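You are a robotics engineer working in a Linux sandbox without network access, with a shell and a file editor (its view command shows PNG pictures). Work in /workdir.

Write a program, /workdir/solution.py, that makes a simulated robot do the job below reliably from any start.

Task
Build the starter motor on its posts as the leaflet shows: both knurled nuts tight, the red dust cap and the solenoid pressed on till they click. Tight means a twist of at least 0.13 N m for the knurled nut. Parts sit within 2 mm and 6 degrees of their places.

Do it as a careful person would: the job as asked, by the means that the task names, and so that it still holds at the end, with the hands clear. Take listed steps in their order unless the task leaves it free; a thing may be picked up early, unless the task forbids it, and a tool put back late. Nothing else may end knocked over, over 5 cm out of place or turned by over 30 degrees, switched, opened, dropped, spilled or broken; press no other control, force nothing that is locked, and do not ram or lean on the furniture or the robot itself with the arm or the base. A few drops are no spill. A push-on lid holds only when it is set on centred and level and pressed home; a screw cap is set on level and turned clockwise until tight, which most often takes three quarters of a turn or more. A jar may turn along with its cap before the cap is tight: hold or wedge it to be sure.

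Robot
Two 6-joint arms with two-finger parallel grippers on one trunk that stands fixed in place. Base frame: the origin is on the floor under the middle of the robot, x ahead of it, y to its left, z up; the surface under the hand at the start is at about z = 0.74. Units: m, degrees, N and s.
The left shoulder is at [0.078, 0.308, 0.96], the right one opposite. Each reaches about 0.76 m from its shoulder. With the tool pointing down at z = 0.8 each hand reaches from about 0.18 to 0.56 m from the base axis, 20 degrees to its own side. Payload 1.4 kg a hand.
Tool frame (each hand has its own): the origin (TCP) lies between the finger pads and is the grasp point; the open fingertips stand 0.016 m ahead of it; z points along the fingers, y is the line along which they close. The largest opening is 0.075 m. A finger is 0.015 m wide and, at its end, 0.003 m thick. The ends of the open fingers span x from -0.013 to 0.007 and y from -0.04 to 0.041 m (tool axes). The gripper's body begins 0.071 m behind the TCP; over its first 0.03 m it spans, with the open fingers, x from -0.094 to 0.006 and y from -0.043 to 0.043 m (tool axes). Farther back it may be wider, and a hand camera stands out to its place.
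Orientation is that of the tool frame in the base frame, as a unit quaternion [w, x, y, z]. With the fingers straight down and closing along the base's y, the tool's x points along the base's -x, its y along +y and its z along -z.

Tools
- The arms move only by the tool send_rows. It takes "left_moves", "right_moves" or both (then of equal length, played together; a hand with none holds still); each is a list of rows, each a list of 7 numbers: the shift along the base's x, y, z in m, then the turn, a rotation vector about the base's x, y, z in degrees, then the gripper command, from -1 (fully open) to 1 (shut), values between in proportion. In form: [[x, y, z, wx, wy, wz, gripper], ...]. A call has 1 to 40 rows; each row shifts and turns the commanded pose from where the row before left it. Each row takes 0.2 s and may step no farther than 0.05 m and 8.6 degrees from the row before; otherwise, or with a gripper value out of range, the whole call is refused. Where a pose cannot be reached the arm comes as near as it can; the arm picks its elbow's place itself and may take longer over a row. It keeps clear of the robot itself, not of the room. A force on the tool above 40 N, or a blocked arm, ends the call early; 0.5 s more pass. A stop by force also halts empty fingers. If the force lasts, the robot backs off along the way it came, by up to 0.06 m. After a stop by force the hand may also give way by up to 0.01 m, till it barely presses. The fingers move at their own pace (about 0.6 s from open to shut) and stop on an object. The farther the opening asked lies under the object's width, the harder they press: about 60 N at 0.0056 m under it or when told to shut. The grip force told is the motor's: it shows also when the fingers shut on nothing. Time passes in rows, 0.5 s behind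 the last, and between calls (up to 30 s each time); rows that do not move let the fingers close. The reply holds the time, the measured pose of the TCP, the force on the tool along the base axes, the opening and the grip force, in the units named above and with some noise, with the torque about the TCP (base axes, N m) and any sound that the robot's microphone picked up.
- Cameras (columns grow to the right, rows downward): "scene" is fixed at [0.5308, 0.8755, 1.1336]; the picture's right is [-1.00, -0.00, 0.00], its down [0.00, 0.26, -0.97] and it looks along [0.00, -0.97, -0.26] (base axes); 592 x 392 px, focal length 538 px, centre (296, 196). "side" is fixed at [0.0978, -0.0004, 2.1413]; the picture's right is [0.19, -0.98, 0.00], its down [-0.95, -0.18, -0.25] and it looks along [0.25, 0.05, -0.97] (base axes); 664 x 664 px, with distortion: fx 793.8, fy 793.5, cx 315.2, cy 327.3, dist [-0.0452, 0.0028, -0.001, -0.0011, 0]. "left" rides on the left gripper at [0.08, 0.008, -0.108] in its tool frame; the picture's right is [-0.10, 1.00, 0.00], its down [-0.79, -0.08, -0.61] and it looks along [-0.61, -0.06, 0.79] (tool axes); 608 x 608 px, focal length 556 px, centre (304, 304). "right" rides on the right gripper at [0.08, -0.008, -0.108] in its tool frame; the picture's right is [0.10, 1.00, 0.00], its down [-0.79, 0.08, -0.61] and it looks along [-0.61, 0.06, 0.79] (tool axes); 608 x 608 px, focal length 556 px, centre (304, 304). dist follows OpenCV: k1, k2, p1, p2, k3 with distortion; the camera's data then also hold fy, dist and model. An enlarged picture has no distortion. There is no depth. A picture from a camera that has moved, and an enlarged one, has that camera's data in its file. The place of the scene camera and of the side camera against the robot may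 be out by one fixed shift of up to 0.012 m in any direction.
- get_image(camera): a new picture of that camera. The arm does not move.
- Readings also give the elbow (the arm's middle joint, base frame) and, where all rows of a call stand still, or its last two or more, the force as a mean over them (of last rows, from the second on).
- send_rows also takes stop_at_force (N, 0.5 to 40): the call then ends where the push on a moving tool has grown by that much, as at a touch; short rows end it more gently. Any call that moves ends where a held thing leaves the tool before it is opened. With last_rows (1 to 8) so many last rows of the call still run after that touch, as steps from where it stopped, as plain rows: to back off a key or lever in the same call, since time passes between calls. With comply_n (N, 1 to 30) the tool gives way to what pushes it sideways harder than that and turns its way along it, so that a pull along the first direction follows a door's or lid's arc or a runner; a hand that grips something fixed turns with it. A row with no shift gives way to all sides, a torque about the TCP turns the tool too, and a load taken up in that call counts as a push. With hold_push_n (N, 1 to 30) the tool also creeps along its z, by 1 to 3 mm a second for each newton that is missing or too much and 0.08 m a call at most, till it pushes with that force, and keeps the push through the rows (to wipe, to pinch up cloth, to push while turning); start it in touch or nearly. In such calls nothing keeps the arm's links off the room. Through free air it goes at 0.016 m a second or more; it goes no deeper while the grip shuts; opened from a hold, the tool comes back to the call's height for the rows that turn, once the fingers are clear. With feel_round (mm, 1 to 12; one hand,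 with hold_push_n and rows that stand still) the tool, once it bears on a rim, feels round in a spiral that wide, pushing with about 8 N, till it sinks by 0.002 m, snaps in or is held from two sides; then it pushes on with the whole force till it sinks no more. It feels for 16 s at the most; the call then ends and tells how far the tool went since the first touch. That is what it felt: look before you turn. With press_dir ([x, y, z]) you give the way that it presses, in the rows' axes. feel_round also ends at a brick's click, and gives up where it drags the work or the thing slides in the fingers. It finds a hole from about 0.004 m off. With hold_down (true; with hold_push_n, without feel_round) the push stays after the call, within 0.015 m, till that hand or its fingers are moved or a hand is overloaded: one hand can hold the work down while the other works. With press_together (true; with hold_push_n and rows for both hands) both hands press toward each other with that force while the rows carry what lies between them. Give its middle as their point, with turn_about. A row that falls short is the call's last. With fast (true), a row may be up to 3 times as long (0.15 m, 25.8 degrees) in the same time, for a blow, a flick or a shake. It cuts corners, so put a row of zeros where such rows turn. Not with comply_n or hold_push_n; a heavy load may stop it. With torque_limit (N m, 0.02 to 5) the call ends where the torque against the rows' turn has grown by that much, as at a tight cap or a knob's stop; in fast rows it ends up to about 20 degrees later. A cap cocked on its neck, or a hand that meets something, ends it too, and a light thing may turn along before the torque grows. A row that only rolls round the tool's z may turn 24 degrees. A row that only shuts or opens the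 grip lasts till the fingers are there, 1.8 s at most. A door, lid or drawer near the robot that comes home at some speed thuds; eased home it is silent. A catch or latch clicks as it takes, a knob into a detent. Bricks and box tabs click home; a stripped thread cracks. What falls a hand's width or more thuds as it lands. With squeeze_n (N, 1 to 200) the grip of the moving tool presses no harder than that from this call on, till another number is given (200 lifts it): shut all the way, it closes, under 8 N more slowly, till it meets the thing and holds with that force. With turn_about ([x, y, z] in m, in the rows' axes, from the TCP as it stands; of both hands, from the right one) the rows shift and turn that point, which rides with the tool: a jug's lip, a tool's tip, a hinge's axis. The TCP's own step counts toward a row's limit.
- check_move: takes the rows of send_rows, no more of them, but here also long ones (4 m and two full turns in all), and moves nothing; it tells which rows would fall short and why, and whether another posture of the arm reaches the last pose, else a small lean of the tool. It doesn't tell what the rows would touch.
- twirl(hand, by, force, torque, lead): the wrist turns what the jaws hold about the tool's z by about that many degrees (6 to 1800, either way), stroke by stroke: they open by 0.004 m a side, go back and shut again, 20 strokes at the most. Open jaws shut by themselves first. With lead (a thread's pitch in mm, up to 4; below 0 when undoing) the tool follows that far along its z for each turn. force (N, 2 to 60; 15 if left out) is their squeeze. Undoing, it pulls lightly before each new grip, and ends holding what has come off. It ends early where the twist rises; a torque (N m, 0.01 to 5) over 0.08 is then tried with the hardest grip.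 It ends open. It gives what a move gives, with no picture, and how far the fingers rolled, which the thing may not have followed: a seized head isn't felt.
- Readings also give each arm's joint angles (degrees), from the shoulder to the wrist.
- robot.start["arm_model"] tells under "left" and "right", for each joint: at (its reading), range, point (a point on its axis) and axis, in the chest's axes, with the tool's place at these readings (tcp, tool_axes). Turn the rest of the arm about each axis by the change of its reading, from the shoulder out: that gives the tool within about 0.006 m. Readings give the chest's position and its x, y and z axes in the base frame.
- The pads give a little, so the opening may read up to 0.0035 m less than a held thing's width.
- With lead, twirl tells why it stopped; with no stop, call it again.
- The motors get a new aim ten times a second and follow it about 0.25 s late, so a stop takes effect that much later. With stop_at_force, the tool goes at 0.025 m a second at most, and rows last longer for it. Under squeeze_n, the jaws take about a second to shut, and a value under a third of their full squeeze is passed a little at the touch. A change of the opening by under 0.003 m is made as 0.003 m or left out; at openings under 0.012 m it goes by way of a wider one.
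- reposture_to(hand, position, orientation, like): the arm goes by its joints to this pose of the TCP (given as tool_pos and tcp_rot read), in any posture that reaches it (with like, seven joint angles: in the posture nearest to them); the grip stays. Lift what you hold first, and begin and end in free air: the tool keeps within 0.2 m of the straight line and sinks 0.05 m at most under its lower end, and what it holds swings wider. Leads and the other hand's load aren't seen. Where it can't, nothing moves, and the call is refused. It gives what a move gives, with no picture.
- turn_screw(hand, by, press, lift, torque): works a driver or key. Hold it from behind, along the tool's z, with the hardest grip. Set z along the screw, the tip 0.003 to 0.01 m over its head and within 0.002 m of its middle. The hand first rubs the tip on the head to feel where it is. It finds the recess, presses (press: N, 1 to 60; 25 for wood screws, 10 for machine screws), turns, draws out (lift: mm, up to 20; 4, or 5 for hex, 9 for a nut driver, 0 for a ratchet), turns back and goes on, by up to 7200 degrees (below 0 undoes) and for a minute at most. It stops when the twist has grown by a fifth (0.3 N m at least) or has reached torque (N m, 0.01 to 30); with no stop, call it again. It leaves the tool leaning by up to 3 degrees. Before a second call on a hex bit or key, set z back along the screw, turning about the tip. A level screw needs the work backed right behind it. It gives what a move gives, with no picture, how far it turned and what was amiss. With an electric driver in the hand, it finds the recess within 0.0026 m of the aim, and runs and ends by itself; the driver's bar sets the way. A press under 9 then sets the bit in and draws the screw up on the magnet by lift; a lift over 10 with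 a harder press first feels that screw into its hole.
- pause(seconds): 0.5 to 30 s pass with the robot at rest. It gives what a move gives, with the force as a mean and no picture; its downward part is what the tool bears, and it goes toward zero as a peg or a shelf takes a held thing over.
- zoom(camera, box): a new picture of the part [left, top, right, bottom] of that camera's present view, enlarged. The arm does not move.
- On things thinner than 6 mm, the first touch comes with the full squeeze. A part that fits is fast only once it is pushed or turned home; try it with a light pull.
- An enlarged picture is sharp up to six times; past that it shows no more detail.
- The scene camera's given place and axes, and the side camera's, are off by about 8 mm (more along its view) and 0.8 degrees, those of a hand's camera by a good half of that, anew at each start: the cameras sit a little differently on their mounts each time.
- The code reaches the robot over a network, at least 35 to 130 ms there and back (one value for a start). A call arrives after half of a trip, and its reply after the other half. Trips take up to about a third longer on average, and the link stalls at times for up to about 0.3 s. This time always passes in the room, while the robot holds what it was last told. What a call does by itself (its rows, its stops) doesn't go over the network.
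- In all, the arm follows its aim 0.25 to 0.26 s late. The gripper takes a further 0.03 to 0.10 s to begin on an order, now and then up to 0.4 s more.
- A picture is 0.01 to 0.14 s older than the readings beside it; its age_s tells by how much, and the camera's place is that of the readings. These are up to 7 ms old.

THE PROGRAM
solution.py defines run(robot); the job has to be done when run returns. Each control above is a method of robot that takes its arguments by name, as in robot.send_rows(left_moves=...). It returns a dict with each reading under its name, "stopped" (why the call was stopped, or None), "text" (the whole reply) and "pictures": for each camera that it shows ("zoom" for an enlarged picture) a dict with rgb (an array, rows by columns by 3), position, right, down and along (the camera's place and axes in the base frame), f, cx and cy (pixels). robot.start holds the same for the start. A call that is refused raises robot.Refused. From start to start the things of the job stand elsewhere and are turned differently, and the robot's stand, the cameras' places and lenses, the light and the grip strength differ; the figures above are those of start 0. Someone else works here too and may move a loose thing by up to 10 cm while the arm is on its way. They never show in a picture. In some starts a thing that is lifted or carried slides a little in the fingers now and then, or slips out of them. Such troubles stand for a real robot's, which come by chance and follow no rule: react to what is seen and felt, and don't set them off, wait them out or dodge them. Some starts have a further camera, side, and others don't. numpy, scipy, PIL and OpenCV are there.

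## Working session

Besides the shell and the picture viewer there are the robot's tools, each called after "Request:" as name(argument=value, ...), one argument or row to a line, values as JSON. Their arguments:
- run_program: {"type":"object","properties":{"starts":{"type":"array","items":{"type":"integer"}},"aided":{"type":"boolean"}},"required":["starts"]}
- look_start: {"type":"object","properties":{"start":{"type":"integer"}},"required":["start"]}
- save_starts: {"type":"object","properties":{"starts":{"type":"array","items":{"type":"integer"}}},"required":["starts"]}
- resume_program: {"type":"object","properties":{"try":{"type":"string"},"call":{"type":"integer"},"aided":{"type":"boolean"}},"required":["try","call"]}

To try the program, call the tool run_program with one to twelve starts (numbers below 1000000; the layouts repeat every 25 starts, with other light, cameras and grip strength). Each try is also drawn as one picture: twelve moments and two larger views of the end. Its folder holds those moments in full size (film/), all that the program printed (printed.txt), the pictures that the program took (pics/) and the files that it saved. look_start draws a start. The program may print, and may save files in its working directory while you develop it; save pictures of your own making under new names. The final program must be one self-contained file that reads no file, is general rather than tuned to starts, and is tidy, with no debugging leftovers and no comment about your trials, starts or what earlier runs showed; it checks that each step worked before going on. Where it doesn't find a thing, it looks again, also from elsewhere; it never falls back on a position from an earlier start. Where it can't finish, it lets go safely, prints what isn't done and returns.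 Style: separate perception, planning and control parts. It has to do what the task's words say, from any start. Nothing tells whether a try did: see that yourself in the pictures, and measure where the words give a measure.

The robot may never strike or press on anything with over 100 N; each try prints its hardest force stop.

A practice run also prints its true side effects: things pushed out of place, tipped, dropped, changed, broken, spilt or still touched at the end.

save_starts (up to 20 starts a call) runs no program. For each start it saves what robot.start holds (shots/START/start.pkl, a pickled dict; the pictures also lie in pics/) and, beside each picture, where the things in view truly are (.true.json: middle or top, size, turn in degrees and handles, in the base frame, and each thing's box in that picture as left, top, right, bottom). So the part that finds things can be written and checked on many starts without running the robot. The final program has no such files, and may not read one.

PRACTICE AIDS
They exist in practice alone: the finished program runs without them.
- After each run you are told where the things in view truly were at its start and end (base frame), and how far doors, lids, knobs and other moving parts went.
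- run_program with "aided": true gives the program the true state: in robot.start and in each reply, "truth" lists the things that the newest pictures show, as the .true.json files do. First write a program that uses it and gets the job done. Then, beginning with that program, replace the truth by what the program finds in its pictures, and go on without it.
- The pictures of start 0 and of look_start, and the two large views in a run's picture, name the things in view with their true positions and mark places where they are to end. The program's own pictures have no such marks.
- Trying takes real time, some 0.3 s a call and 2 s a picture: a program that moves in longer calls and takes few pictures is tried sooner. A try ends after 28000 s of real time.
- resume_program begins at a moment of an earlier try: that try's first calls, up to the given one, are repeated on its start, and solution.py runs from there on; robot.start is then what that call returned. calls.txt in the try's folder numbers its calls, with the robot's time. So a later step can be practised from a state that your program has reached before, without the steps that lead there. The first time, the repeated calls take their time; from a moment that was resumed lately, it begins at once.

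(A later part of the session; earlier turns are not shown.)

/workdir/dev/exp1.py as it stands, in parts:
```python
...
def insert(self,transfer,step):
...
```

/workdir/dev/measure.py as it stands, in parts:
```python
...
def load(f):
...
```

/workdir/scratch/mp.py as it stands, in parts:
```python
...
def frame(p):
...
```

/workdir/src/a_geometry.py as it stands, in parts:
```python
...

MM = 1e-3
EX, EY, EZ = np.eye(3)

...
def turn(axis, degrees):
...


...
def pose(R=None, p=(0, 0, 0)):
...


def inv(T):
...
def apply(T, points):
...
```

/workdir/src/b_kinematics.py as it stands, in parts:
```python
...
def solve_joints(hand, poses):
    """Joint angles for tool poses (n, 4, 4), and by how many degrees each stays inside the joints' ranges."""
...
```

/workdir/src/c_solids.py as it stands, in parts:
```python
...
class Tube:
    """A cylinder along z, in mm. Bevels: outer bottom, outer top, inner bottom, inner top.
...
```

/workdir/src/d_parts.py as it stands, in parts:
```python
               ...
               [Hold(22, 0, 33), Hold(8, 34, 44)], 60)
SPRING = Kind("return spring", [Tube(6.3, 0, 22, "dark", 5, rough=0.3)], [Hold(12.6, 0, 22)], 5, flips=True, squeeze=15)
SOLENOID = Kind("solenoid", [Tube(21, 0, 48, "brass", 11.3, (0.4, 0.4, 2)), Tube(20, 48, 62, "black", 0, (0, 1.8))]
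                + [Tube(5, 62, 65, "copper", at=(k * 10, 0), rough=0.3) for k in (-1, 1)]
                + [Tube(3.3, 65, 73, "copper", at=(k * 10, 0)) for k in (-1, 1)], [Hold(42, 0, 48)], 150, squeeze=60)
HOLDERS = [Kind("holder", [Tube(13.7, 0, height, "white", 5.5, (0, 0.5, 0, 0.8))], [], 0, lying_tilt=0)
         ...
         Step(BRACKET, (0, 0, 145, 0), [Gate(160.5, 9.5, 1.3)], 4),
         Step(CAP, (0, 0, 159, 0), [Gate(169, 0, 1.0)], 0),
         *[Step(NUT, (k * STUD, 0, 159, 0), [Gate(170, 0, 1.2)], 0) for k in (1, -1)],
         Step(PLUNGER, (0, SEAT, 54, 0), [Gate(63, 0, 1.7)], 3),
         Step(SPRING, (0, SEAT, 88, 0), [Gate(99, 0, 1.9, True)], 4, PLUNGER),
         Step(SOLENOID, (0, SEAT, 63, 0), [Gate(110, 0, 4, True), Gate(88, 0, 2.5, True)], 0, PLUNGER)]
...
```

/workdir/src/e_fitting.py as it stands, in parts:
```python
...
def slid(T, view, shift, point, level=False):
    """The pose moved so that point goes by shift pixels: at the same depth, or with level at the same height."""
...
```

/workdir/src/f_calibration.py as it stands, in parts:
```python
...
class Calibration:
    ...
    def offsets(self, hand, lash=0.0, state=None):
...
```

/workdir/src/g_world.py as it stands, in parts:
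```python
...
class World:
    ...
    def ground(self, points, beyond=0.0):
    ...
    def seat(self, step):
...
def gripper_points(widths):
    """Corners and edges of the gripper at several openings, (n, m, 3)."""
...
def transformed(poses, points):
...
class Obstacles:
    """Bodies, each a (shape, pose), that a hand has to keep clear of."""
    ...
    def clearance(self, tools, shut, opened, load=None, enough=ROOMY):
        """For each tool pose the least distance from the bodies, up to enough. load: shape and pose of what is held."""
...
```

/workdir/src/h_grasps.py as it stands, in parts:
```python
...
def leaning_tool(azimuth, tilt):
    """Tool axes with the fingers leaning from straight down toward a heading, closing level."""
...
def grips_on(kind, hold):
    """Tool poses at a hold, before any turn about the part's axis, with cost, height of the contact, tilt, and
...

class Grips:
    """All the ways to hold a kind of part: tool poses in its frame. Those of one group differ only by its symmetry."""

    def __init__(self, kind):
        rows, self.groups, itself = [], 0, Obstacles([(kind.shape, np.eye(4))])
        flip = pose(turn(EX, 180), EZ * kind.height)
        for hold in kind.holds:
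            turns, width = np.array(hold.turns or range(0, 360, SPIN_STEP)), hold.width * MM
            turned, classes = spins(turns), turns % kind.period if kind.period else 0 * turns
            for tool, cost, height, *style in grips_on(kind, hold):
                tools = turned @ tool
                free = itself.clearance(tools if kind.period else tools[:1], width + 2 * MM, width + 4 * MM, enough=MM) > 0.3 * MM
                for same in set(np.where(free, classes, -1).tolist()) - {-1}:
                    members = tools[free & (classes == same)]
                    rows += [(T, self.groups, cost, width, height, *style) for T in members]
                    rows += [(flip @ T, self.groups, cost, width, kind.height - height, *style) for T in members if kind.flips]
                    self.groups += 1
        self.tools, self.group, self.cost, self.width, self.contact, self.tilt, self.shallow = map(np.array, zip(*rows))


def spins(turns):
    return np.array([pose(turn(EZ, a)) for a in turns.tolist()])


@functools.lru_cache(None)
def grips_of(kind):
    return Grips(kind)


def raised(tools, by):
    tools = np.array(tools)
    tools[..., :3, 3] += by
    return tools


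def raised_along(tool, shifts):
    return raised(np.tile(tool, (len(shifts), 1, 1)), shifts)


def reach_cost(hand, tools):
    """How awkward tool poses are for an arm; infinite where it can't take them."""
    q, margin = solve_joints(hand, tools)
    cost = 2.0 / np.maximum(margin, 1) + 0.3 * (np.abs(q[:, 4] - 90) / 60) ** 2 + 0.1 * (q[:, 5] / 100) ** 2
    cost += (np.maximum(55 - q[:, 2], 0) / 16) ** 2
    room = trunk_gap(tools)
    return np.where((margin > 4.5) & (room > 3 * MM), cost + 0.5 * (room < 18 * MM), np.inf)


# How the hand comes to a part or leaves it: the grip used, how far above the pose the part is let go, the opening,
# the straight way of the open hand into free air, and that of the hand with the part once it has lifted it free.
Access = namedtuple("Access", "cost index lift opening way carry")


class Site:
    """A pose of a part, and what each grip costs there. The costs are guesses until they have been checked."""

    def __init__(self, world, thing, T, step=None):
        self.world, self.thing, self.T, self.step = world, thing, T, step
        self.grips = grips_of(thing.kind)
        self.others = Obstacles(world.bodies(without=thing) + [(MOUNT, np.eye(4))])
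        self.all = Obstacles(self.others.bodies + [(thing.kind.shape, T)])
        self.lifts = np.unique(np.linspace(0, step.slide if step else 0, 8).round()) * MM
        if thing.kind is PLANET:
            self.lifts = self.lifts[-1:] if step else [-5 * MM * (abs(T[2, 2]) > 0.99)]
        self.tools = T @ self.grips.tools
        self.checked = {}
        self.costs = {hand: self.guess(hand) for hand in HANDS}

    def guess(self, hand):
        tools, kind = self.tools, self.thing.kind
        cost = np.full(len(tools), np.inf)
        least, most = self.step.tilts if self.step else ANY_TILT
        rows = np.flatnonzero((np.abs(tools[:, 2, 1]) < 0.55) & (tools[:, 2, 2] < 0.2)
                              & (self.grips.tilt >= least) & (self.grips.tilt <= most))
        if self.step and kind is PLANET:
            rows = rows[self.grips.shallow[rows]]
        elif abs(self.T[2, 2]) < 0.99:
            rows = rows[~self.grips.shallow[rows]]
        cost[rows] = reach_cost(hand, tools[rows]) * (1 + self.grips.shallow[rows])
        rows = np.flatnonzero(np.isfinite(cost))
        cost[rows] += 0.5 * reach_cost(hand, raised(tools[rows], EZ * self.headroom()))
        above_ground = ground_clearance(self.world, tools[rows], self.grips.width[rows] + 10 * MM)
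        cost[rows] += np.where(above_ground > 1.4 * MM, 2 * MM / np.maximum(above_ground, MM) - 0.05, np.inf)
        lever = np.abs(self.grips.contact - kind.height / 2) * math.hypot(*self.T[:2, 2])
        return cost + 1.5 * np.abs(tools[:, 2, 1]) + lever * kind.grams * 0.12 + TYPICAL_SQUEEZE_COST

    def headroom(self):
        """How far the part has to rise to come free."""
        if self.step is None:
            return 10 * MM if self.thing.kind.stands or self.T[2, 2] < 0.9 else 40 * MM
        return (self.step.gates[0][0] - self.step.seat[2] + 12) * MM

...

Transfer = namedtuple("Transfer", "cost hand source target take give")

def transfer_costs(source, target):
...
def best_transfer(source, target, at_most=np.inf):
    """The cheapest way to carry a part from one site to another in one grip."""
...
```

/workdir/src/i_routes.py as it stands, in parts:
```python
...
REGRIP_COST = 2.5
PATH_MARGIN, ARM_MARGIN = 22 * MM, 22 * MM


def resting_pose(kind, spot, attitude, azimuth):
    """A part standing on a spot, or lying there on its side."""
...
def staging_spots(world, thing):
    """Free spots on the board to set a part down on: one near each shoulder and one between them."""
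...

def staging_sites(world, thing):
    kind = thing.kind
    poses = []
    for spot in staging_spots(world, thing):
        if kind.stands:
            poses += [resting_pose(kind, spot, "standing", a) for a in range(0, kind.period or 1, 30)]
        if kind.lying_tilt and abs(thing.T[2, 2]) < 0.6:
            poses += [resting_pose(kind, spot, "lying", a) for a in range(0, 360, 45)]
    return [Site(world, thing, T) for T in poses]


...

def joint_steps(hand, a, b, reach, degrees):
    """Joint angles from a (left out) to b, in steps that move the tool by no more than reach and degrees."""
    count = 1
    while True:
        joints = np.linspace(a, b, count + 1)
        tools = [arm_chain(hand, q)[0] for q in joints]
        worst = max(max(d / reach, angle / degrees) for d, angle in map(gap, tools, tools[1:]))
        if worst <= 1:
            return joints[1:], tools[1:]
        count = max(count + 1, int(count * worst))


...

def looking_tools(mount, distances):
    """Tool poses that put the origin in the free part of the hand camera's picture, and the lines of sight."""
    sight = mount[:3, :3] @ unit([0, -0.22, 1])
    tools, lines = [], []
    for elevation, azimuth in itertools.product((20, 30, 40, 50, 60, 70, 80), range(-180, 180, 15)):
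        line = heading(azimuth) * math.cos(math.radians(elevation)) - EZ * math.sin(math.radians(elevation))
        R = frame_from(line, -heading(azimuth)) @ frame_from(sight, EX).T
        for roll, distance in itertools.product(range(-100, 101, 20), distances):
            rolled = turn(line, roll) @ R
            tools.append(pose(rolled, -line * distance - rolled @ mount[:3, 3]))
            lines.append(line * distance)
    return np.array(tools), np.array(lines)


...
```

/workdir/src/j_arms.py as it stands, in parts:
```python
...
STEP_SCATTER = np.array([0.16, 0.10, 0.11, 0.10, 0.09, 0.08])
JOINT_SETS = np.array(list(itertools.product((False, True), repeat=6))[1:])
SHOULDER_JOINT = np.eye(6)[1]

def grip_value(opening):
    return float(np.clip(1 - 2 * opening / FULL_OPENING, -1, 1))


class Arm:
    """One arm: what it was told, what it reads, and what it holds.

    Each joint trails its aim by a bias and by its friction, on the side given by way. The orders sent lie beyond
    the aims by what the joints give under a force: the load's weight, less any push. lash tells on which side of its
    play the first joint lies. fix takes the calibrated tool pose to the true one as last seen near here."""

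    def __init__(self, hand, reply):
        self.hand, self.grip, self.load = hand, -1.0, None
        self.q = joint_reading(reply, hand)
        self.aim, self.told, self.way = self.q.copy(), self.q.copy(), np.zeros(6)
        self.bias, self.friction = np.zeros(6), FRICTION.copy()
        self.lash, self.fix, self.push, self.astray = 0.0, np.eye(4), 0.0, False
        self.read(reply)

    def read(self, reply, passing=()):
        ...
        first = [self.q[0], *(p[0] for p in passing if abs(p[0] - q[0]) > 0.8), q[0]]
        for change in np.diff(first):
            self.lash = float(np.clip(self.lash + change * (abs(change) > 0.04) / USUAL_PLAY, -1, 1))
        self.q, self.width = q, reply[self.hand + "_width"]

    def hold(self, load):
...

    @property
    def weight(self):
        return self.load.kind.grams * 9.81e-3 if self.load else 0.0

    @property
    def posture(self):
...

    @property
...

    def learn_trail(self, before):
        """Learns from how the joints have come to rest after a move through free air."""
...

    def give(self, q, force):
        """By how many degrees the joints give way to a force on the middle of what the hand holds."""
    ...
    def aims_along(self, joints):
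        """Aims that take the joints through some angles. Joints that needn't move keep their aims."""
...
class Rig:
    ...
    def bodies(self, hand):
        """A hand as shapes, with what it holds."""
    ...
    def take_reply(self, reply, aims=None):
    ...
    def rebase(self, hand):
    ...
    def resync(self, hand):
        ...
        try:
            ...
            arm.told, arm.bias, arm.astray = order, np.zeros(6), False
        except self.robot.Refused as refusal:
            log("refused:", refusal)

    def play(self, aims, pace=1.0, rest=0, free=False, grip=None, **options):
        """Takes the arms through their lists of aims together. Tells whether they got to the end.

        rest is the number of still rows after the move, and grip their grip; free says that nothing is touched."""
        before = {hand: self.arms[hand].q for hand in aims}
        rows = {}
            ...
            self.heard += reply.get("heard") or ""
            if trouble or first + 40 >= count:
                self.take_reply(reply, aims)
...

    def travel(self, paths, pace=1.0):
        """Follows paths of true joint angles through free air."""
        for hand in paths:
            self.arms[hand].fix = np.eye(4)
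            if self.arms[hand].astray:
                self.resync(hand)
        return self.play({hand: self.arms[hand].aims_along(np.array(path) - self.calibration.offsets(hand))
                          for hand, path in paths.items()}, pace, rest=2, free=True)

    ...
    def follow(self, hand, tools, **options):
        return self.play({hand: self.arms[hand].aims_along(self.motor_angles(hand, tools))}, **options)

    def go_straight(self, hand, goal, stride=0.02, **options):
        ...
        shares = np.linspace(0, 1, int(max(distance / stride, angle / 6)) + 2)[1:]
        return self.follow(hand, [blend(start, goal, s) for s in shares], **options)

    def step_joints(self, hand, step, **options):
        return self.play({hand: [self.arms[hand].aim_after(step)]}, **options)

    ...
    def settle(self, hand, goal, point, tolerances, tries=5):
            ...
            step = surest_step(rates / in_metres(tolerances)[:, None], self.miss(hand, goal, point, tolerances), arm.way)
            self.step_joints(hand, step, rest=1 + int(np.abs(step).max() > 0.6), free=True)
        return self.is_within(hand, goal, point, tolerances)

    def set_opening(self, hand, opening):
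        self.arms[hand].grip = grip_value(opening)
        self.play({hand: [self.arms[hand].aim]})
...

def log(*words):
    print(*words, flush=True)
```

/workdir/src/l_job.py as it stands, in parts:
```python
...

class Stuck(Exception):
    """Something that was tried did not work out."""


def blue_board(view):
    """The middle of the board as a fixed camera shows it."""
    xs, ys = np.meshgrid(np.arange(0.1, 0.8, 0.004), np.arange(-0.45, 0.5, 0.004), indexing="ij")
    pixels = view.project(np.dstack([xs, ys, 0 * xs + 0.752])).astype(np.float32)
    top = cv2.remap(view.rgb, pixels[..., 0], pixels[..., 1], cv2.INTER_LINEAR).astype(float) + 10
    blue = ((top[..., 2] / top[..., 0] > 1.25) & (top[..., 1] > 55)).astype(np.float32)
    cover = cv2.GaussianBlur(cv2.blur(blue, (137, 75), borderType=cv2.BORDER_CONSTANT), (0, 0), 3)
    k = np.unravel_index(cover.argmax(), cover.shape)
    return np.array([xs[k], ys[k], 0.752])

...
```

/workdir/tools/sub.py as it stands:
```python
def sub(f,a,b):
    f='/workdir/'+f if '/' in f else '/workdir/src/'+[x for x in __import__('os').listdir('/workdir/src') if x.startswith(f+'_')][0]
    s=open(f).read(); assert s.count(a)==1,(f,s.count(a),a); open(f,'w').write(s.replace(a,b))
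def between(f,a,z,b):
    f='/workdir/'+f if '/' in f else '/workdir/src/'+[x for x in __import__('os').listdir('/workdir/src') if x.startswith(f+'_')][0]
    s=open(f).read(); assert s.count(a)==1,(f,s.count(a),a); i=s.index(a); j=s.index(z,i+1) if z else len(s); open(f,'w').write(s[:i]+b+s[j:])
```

View /tmp/m.png

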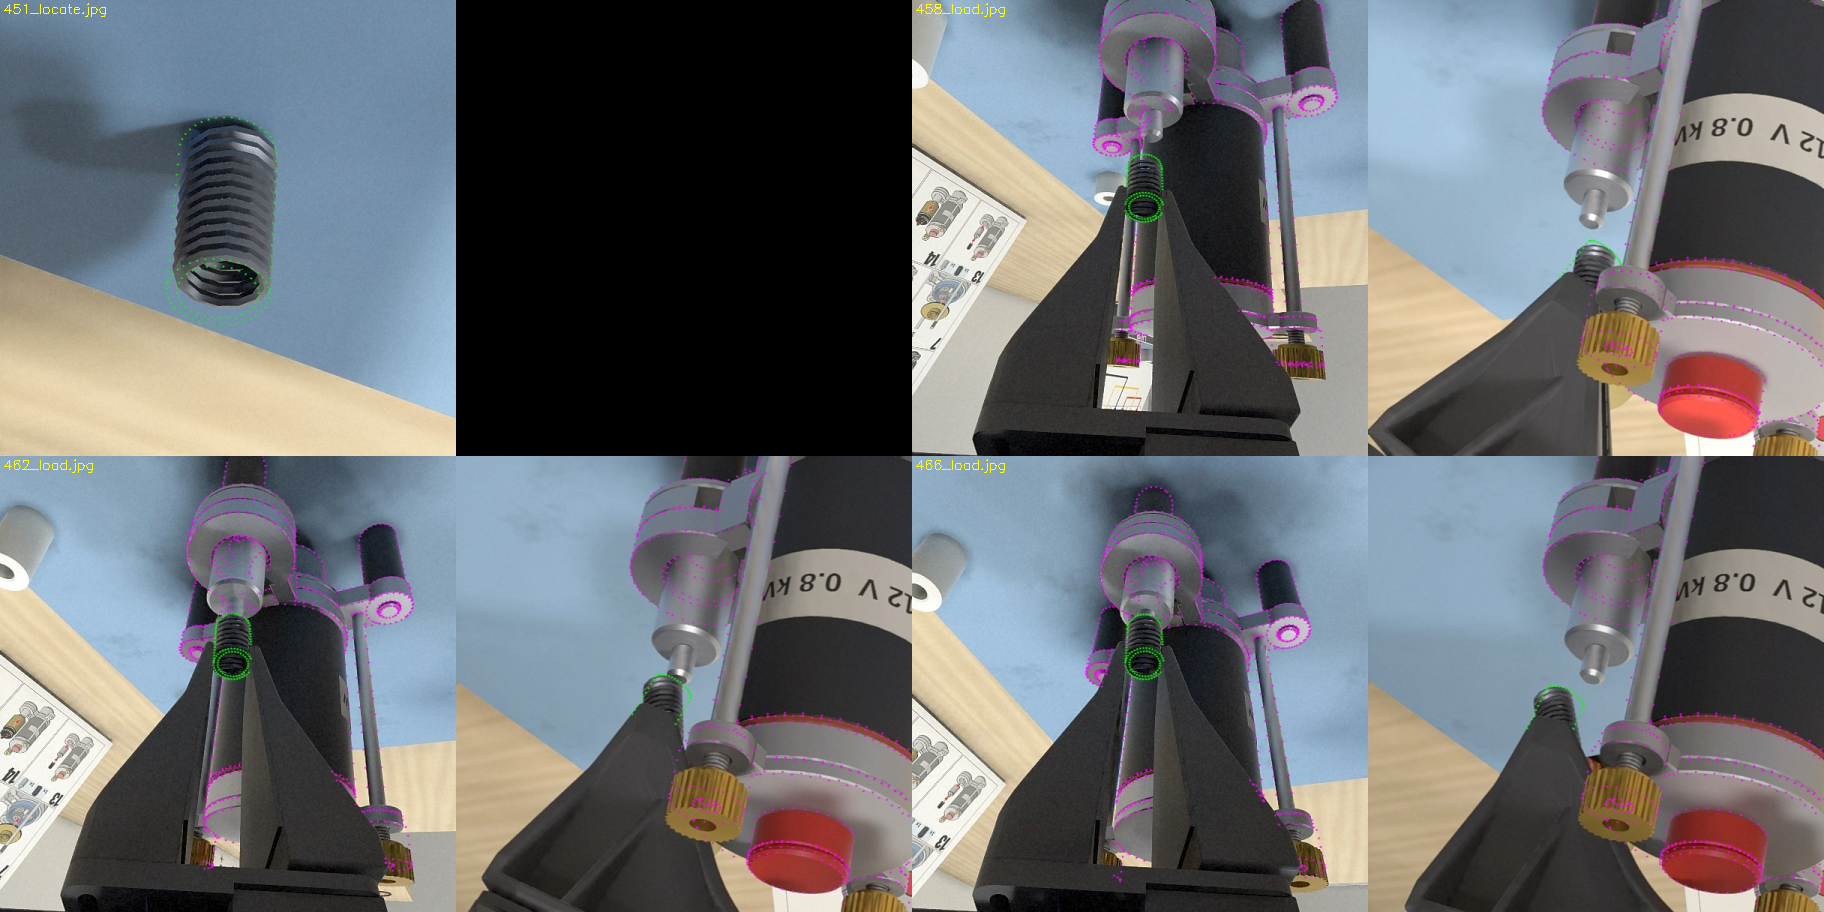

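```bash
cd /workdir && python - <<'E'
import json,glob
for s in (12,3):
    f=sorted(glob.glob(f'shots/{s}/pics/*.true.json'))[0]
    d=json.load(open(f))
    for t in (d if isinstance(d,list) else d.get('things',d)): 
        if s==12 or 'spring' in t['name']: print(t['name'],t.get('size'),t.get('centre'))
E
ls runs/009_start1/ph | grep -i spring; cat dev/measure.py | head -60; cat dev/layouts.py
```

```text
pinion drive [0.036, 0.036, 0.042] [0.624, 0.023, 0.761]
shift fork [0.063, 0.03, 0.016] [0.6, 0.102, 0.76]
ring gear [0.052, 0.052, 0.02] [0.332, 0.312, 0.762]
planet carrier [0.037, 0.037, 0.067] [0.458, -0.085, 0.785]
planet gear [0.016, 0.016, 0.008] [0.65, -0.07, 0.744]
planet gear [0.016, 0.016, 0.008] [0.577, 0.041, 0.756]
planet gear [0.016, 0.016, 0.008] [0.276, -0.086, 0.744]
gear cover plate [0.052, 0.052, 0.013] [0.637, 0.171, 0.746]
starter armature [0.042, 0.042, 0.102] [0.29, 0.138, 0.791]
field frame [0.06, 0.06, 0.08] [0.552, 0.268, 0.792]
brush plate [0.06, 0.06, 0.014] [0.395, 0.151, 0.759]
end bracket [0.06, 0.092, 0.024] [0.438, 0.314, 0.764]
solenoid plunger [0.022, 0.022, 0.045] [0.304, -0.274, 0.762]
return spring [0.013, 0.013, 0.022] [0.563, -0.14, 0.763]
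knurled nut [0.018, 0.018, 0.012] [0.508, -0.102, 0.758]
knurled nut [0.018, 0.018, 0.012] [0.276, -0.179, 0.746]
return spring [0.013, 0.013, 0.022] [0.627, 0.233, 0.746]
return_spring13_right0.pkl
return_spring13_right0.png
return_spring13_right0_full.pkl
return_spring13_right0_full.png
return_spring13_right1.pkl
return_spring13_right1.png
return_spring13_right1_full.pkl
return_spring13_right1_full.png
return_spring13_right2.pkl
return_spring13_right2.png
return_spring13_right2_full.pkl
return_spring13_right2_full.png
import sys,pickle,glob,os,time
sys.path.insert(0,'/workdir/src'); sys.path.insert(0,'/workdir/tools')
from e_fitting import *; from b_kinematics import *; from montage import montage
from scipy.spatial import cKDTree
np.set_printoptions(precision=3,suppress=True,linewidth=170)
def load(f):
    p=pickle.load(open(f+'.pkl','rb')); rgb=cv2.imread(f+'.png')[:,:,::-1].copy()
    R=Rotation.from_matrix(np.column_stack([p['right'],p['down'],p['along']])).as_matrix()
    v=View(rgb,p['f'],(p['cx'],p['cy']),pose(R,p['position'])); v.meta=p; v.name=f.split('/')[-1]; return v
def overlay(v,bodies,occ=(),crop=None,size=None,gamma=0.8,dots=True):
    im=(255*(v.rgb[:,:,::-1]/255.)**gamma).astype(np.uint8).copy(); M=np.array([[1.,0,0],[0,1,0]])
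    if crop is not None:
        sh,T=bodies[0]; c=apply(T,sh.middle); u=v.project(c); s=crop*MM/v.pixel_size(c); k=size/2/s
        M=np.array([[k,0,size/2-u[0]*k],[0,k,size/2-u[1]*k]]); M2=M.copy(); M2[:,2]+=0.5*k-0.5; im=cv2.warpAffine(im,M2,(size,size),flags=cv2.INTER_CUBIC)
    for sh,T in bodies:
        if not dots: break
        P,t,r,c=seen_edges(sh,T,v,occ,most=3000)
        for u,cc in zip(v.project(apply(T,P))@M[:,:2].T+M[:,2],c):
            cv2.circle(im,(int((u[0]-.5)*16),int((u[1]-.5)*16)),11,(0,255,0) if cc else (255,0,255),-1,cv2.LINE_AA,4)
    return im
def bundle(fn,P,free,groups,spreads=(1.5,1,0.7,0.5,0.35,0.25,0.18,0.12,0.12),verbose=True):
    """groups: list of [views, T, prior]"""
    for sp in spreads:
        sh=fn(P); alt=[fn({**P,k:P[k]+1e-3}) for k in free]; n=len(free); N=n+6*len(groups); H=np.zeros((N,N)); b=np.zeros(N); sc=[]
        for gi,g in enumerate(groups):
            views,T,prior=g[:3]; c=apply(T,sh.middle); idx=np.r_[np.arange(n),n+6*gi+np.arange(6)]; H[np.ix_(idx[n:],idx[n:])]+=prior
            for v in views:
                pts,tan,rough,con=seen_edges(sh,T,v,g[3] if len(g)>3 else (),most=9999)
                if len(pts)<5: continue
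                w_,px,nr,rates=project_edges(v,T,pts,tan); size=v.pixel_size(c); width=np.hypot(max(sp*MM/size,0.8),rough/size); off,d=v.find_edges(px,nr,width)
                J=np.zeros((len(pts),n+6)); J[:,n:]=np.c_[rates,np.cross(w_-c,rates)]
                eye=apply(inv(T),v.eye)
                for k,a in enumerate(alt):
                    Q=np.vstack([a.edges()[:,:3]]+[l[:,:3] for l in a.limbs(eye)]); dd,j=cKDTree(Q).query(pts); dp=(Q[j]-pts)*(dd<1e-5)[:,None]/1e-3
                    J[:,k]=((dp@T[:3,:3].T)*rates).sum(1)
                w=d*np.where(con,1,.6)/(1+(off/width)**2)**1.5/(2*width)**2
                H[np.ix_(idx,idx)]+=(J.T*w)@J; b[idx]+=J.T@(w*off); sc.append((np.minimum(d*1.5,1)/(1+(off/width/1.5)**4)).mean())
        H[:n,:n]+=np.eye(n)/(1.0**2); x=np.linalg.solve(H,b)*1.3; sd=np.sqrt(np.diag(np.linalg.inv(H)))
        for k,key in enumerate(free): P[key]+=x[k]
        for gi,g in enumerate(groups):
            s=x[n+6*gi:n+6*gi+6]; g[1]=shifted(turned_about(g[1],rot(s[3:]),apply(g[1],sh.middle)),s[:3])
    if verbose: print('scores',np.round(sc,2)); print(' '.join('%s=%.2f(%.2f)'%(k,P[k],sd[i]) for i,k in enumerate(free)))
    return P
def locate(sh,T,full,reach=45,rolls=(-4,-2,0,2,4),scales=(0.96,1,1.04),spins=(0,)):
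    best=[]
    for a in rolls:
      for sc in scales:
        for sp in spins:
            c=apply(T,sh.middle); T1=turned_about(T@pose(turn(EZ,sp)),turn(c-full.eye,a),c); T1=shifted(T1,(c-full.eye)*(sc-1))
            m,s=slide_search(sh,T1,full,reach,grain=1.0); c=apply(T1,sh.middle); T1=turned_about(T1,aligning(c-full.eye,full.rays(full.project(c)+s)),full.eye); best.append((m,T1))
    return max(best,key=lambda b:b[0])
import sys,json,glob,pickle,time
sys.path.insert(0,'/workdir/src'); sys.path.insert(0,'/workdir/scratch'); sys.path.insert(0,'/workdir/dev')
from h_grasps import *
np.set_printoptions(precision=3,suppress=True,linewidth=170)
BYNAME={k.name:k for k in KINDS}; BYNAME['starter armature']=ARMATURE
def truth(s):
    T={}
    for f in sorted(glob.glob(f'/workdir/shots/{s}/pics/*.true.json')):
        for t in json.load(open(f))['things']: T[(t['name'],tuple(t['centre']))]=t
    return list(T.values())
def rough_world(s,rng):
    import t_house
    try: H=pickle.load(open(f'/workdir/scratch/house_{s}.pkl','rb'))
    except OSError:
        st=pickle.load(open(f'/workdir/shots/{s}/start.pkl','rb')); v=t_house.mkview(st['pictures']['scene']); c,q=t_house.board_middle(v); f,C=t_house.find(v,c); H=(f.T,c); pickle.dump(H,open(f'/workdir/scratch/house_{s}.pkl','wb'))
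    w=World(pose(p=[*H[0][:2,3],0.752])); w.board=H[1][:2]
    for t in truth(s):
        k=BYNAME.get(t['name'])
        if k is None: continue
        R=turn(heading(rng.uniform(0,360)),t['tilt'])@turn(EZ,t['yaw']); th=Thing(k,pose(R,np.array(t['centre'])-R@k.shape.middle))
        if t['tilt']==0 or t['tilt']>70:
            z=t['foot_top_z'][0]
        w.loose.append(th)
    return w
```

```bash
cd /workdir && python tools/montage.py /tmp/m.png 3 0.9 runs/009_start1/ph/return_spring13_right[012].png; python - <<'E'
import json,glob
d=json.load(open(sorted(glob.glob('shots/12/pics/*.true.json'))[0]))
print(d['things'][13])
E
```

```text
{'name': 'return spring', 'centre': [0.563, -0.14, 0.763], 'size': [0.013, 0.013, 0.022], 'yaw': -96.0, 'tilt': 0, 'foot_top_z': [0.752, 0.774]}
```

View /tmp/m.png

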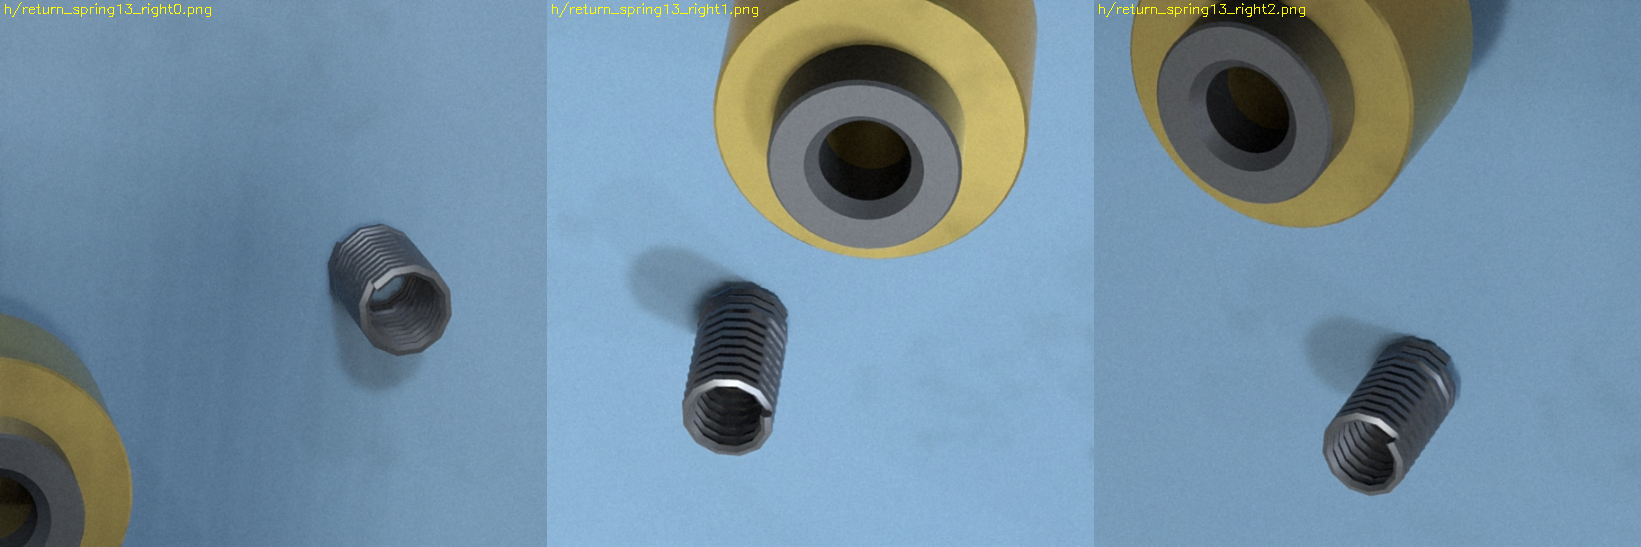

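```bash
cd /workdir
mkdir -p old && cp -r src old/src_035 && cp -r dev old/dev_035 && python - <<'E'
import sys; sys.path.insert(0,'tools')
from sub import *
# parts
sub('d','[Tube(6.3, 0, 22, "dark", 5, rough=0.3)], [Hold(12.6, 0, 22)]','[Tube(6.2, 0, 20.6, "dark", 5, rough=0.3)], [Hold(12.6, 0, 20.6)]')
sub('d','Step(SPRING, (0, SEAT, 88, 0), [Gate(99, 0, 1.9, True)], 4, PLUNGER)','Step(SPRING, (0, SEAT, 88.7, 0), [Gate(99.7, 0, 1.9, True)], 4, PLUNGER)')
sub('d','Step(CAP, (0, 0, 159, 0)','Step(CAP, (0, 0, 160, 0)')
sub('d','[Hold(42, 0, 48)], 150, squeeze=60)','[Hold(42, 0, 48)], 300, period=180, squeeze=60)')
# grips
between('h','class Grips:','def spins(turns):','''class Grips:
    """Ways to hold a kind of part: tool poses in its frame. Those of one group differ only by its symmetry."""

    def __init__(self, rows):
        self.tools, self.group, self.cost, self.width, self.contact, self.tilt, self.shallow = map(np.array, zip(*rows))
        self.groups = self.group.max() + 1


''')
between('h','@functools.lru_cache(None)\ndef grips_of','def raised(tools, by):','''@functools.lru_cache(None)
def grips_of(kind):
    rows, group, itself = [], 0, Obstacles([(kind.shape, np.eye(4))])
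    flip = pose(turn(EX, 180), EZ * kind.height)
    for hold in kind.holds:
        turns, width = np.array(hold.turns or range(0, 360, SPIN_STEP)), hold.width * MM
        turned, classes = spins(turns), turns % kind.period if kind.period else 0 * turns
        for tool, cost, height, *style in grips_on(kind, hold):
            tools = turned @ tool
            free = itself.clearance(tools if kind.period else tools[:1], width + 2 * MM, width + 4 * MM, enough=MM) > 0.3 * MM
            for same in set(np.where(free, classes, -1).tolist()) - {-1}:
                members = tools[free & (classes == same)]
                rows += [(T, group, cost, width, height, *style) for T in members]
                rows += [(flip @ T, group, cost, width, kind.height - height, *style) for T in members if kind.flips]
                group += 1
    return Grips(rows)


class Load(Thing):
    """A part in a hand: its pose in the tool frame, and the grip that it was taken with."""

    def __init__(self, kind, T, grips, index):
        super().__init__(kind, T)
        self.width, self.style = grips.width[index], (grips.contact[index], grips.tilt[index], grips.shallow[index])

    def grips(self):
        """The grip as it is now, in all the turns that the part's symmetry allows."""
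        tools = spins(np.arange(0, 360, self.kind.period or SPIN_STEP)) @ inv(self.T)
        if self.kind.flips:
            tools = np.concatenate([tools, pose(turn(EX, 180), EZ * self.kind.height) @ tools])
        return Grips([(T, 0, 0.0, self.width, *self.style) for T in tools])


''')
sub('h','''    def __init__(self, world, thing, T, step=None):
        self.world, self.thing, self.T, self.step = world, thing, T, step
        self.grips = grips_of(thing.kind)
''','''    def __init__(self, world, thing, T, step=None, grips=None):
        self.world, self.thing, self.T, self.step = world, thing, T, step
        self.grips = grips or grips_of(thing.kind)
''')
sub('h','''        if thing.kind is PLANET:
            self.lifts = self.lifts[-1:] if step else [-5 * MM * (abs(T[2, 2]) > 0.99)]
''','''        if thing.kind is PLANET and step:
            self.lifts = self.lifts[-1:]
''')
sub('h','''        elif abs(self.T[2, 2]) < 0.99:
            rows = rows[~self.grips.shallow[rows]]
''','''        elif kind is PLANET:
            rows = rows[~self.grips.shallow[rows] | self.can_touch_down(tools[rows])]
''')
sub('h','''    def headroom(self):''','''    def can_touch_down(self, tools):
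        """Whether the fingertips can be set on the ground round a part that lies flat, with nothing else touching."""
        world, middle = self.world, apply(self.T, self.thing.kind.shape.middle)
        level = world.ground(middle)
        if abs(self.T[2, 2]) < 0.99 or middle[2] - level > 8 * MM or not len(tools):
            return np.zeros(len(tools), bool)
        points = transformed(tools, gripper_points(np.full(len(tools), 30 * MM)))
        sink = points[..., 2].min(1) - level
        heights = points[..., 2] - sink[:, None]
        free = (heights > world.ground(points, 7 * MM) - 0.1 * MM) & ((heights > level + MM) | (world.ground(points, -3 * MM) >= level))
        return free.all(1) & (self.others.clearance(raised(tools, -np.outer(sink, EZ)), 16 * MM, 30 * MM, enough=3 * MM) > 2 * MM)

    def headroom(self):''')
sub('h','''Transfer = namedtuple(''','''class InHand:
    """The start of a route for a part that a hand holds already."""

    def __init__(self, hand, load):
        self.hand, self.thing, self.grips = hand, load, load.grips()

    def best_of_groups(self, hand):
        return np.array([0.0 if hand == self.hand else np.inf])

    def check(self, hand, group):
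        return True


Transfer = namedtuple(''')
between('i','def staging_sites(world, thing):','def joint_steps(','''def staging_poses(world, thing, lying):
    kind, poses = thing.kind, []
    for spot in staging_spots(world, thing):
        if kind.stands:
            poses += [resting_pose(kind, spot, "standing", a) for a in range(0, kind.period or 1, 30)]
        if kind.lying_tilt and lying:
            poses += [resting_pose(kind, spot, "lying", a) for a in range(0, 360, 45)]
    return poses


def best_route(routes):
    """The first transfer of the cheapest of some routes, each a list of pairs of sites, and that route's cost."""
    settled = {}

    def cost(route):
        return sum(REGRIP_COST + (guesses[leg] if leg not in settled else settled[leg].cost if settled[leg] else np.inf)
                   for leg in route)

    guesses = {leg: transfer_costs(*leg).min() for leg in {leg for route in routes for leg in route}}
    while routes:
        route = min(routes, key=cost)
        open_legs = [leg for leg in route if leg not in settled]
        if not np.isfinite(cost(route)):
            break
        if not open_legs:
            return settled[route[0]], cost(route)
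        settled[open_legs[-1]] = best_transfer(*open_legs[-1])
    return None, np.inf


def next_transfer(world, here, step, direct=True):
    """The next move of a part toward its seat, straight there or to a spot where it can be gripped better, and the
    cost of the whole route."""
    thing, held = here.thing, isinstance(here, InHand)
    there = Site(world, thing, world.seat(step), step)
    routes = [[(here, Site(world, thing, there.T, step, here.grips) if held else there)]] * direct
    transfer, cost = best_route(routes)
    if cost < (5 if held else 3) * REGRIP_COST:
        return transfer, cost
    stages = [Site(world, thing, T) for T in staging_poses(world, thing, held or here.T[2, 2] < 0.6 or not thing.kind.stands)]
    standing = [site for site in stages if site.T[2, 2] > 0.9]
    for stage in stages:
        first = here, Site(world, thing, stage.T, grips=here.grips) if held else stage
        routes.append([first, (stage, there)])
        routes += [[first, (stage, second), (second, there)] for second in standing if stage not in standing]
    return best_route(routes)


''')
sub('i','''def looking_tools(mount, distances):''','''def stroke_options(world, axis, hand, tilt):
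    """Tool poses all round a nut's axis, counterclockwise and twice over, and their costs for a hand."""
    R = leaning_tool(0, tilt)
    tool = pose(R, -R @ EZ * 11 * MM)
    tool = raised(tool, EZ * (NUT_GRIP_LOW - apply(tool, gripper_points(np.array([18 * MM]))[0])[:, 2].min()))
    tools = raised(spins(np.arange(0, 720, STROKE_STEP)) @ tool, axis)
    costs = reach_cost(hand, tools)
    usable = costs < 2.5
    usable[usable] = Obstacles(world.bodies()).clearance(tools[usable], 18 * MM, NUT_OPENING, enough=3 * MM) > 1.5 * MM
    usable[1:] &= np.abs(np.diff(solve_joints(hand, tools)[0], axis=0)).max(1) < 4 * STROKE_STEP
    return tools, np.where(usable, costs, np.inf)


def best_stroke(world, axis, hands):
    """The hand and the clockwise tool poses of the best stroke round a nut's axis, and the pose to come in at."""
    options = []
    for hand, tilt in itertools.product(hands, (0, 10, 20, 30, 40)):
        tools, costs = stroke_options(world, axis, hand, tilt)
        headroom = np.minimum(solve_joints(hand, raised(tools, EZ * NUT_HEADROOM))[1], 15)
        for first in np.flatnonzero(np.isfinite(costs[:len(costs) // 2])):
            count = np.r_[np.isfinite(costs[first:first + 220 // STROKE_STEP + 1]), False].argmin()
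            rows = np.arange(first, first + count)[::-1]
            if count * STROKE_STEP > 40 and headroom[rows].max() > 5:
                options.append((count * STROKE_STEP - 1.2 * tilt - 30 * costs[rows].mean(), hand, tools[rows], headroom[rows].argmax()))
    return max(options, key=lambda option: option[0])[1:] if options else None


def looking_tools(mount, distances):''')
sub('i','PATH_MARGIN, ARM_MARGIN = 22 * MM, 22 * MM\n','''PATH_MARGIN, ARM_MARGIN = 22 * MM, 22 * MM
STROKE_STEP, NUT_OPENING, NUT_GRIP_LOW, NUT_HEADROOM = 5, 30 * MM, 162.2 * MM, 35 * MM
''')
# arms
sub('j','''def grip_value(opening):''','''class Stuck(Exception):
    """Something that was tried did not work out."""


class Dropped(Stuck):
    """A part has left the hand."""

    def __init__(self, kind, where):
        super().__init__(f"the {kind.name} has left the hand")
        self.kind, self.where = kind, where


def grip_value(opening):''')
sub('j','''    def learn_trail(self, before):''','''    @property
    def blocked(self):
        return bool((np.abs(self.strain) > BLOCKING_STRAIN).any())

    def learn_trail(self, before):''')
sub('j','''JOINT_SETS =''','''BLOCKING_STRAIN = np.array([1.3, 1.8, 2.0, 4.0, 3.5, 3.0])
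JOINT_SETS =''')
sub('j','''self.lash, self.fix, self.push, self.astray = 0.0, np.eye(4), 0.0, False''','''self.lash, self.fix, self.push, self.astray, self.exit = 0.0, np.eye(4), 0.0, False, []''')
sub('j','''fix takes the calibrated tool pose to the true one as last seen near here."""''','''fix takes the calibrated tool pose to the true one as last seen near here. exit lists
    the points through which the tool gets back into free air."""''')
between('j','        """Takes the arms through their lists of aims together. Tells','        before = ','''        """Takes the arms through their lists of aims together.

        rest is the number of still rows after the move, and grip their grip; free says that nothing is touched."""
''')
between('j','''            if trouble or first + 40 >= count:''','    def travel(','''            self.take_reply(reply, aims if trouble or first + 40 >= count else None)
            for hand, arm in self.arms.items():
                lost = arm.load if arm.load and arm.width < max(0.35 * arm.load.width, arm.load.width - 9 * MM) else None
                if lost or (hand in aims and arm.load and "left the tool" in str(trouble)):
                    lost, arm.load = arm.load, None
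                    self.rebase(hand)
                    raise Dropped(lost.kind, apply(self.tool(hand), lost.middle))
            if trouble:
                for hand in aims:
                    self.rebase(hand)
                note("stopped", text=[line for line in reply["text"].split("\\n") if "stopped" in line or "out of reach" in line])
                raise Stuck("a move was cut short")
        for hand in aims if free else ():
            if not self.arms[hand].blocked:
                self.arms[hand].learn_trail(before[hand])

''')
sub('j','''        return self.play({hand: self.arms[hand].aims_along(np.array(path) - self.calibration.offsets(hand))
                          for hand, path in paths.items()}, pace, rest=2, free=True)''','''        self.play({hand: self.arms[hand].aims_along(np.array(path) - self.calibration.offsets(hand))
                   for hand, path in paths.items()}, pace, rest=2, free=True)''')
sub('j','''            self.arms[hand].fix = np.eye(4)
''','''            self.arms[hand].fix, self.arms[hand].exit = np.eye(4), []
''')
sub('j','        return self.play({hand: self.arms[hand].aims_along(self.motor','        self.play({hand: self.arms[hand].aims_along(self.motor')
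sub('j','        return self.follow(hand, [blend','        self.follow(hand, [blend')
sub('j','        return self.play({hand: [self.arms[hand].aim_after','        self.play({hand: [self.arms[hand].aim_after')
sub('j','''            self.step_joints(hand, step, rest=1 + int(np.abs(step).max() > 0.6), free=True)
''','''            self.step_joints(hand, step, rest=1 + int(np.abs(step).max() > 0.6), free=True)
            if arm.blocked:
                note("blocked", strain=arm.strain)
                raise Stuck("the hand has met something")
''')
sub('j','''        except self.robot.Refused as refusal:
            log("refused:", refusal)''','''        except self.robot.Refused:
            arm.aim = arm.told - arm.give(arm.q, EZ * arm.weight)''')
between('j','''def log(*words):''',None,'')
s=open('src/j_arms.py').read().rstrip()+'\n'; open('src/j_arms.py','w').write(s)
s=open('src/a_geometry.py').read().replace('''MM = 1e-3
''','''from devnote import note

MM = 1e-3
''',1); open('src/a_geometry.py','w').write(s)
open('src/devnote.py','w').write('''HOOK=[lambda *a,**k:None]
def note(*a,**k): HOOK[0](*a,**k)
''')
E
grep -n "log(" src/*.py | grep -v "math.log\|np.log"
```

```text
src/k_sight.py:76:        log("housing", view.posture.hand, round(fit.score, 2), fit.count)
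src/l_job.py:263:            log("fingers", hand, self.sight.learn_fingers(hand, self.robot.start["pictures"][hand]))
src/l_job.py:277:        log(self.calibration.state.round(2))
src/l_job.py:395:            log("==", step.kind.name, transfer.hand, "cost %.1f" % transfer.cost, "tilt %.0f" % math.degrees(math.atan2(-tool[2, 0], -tool[2, 2])),
```

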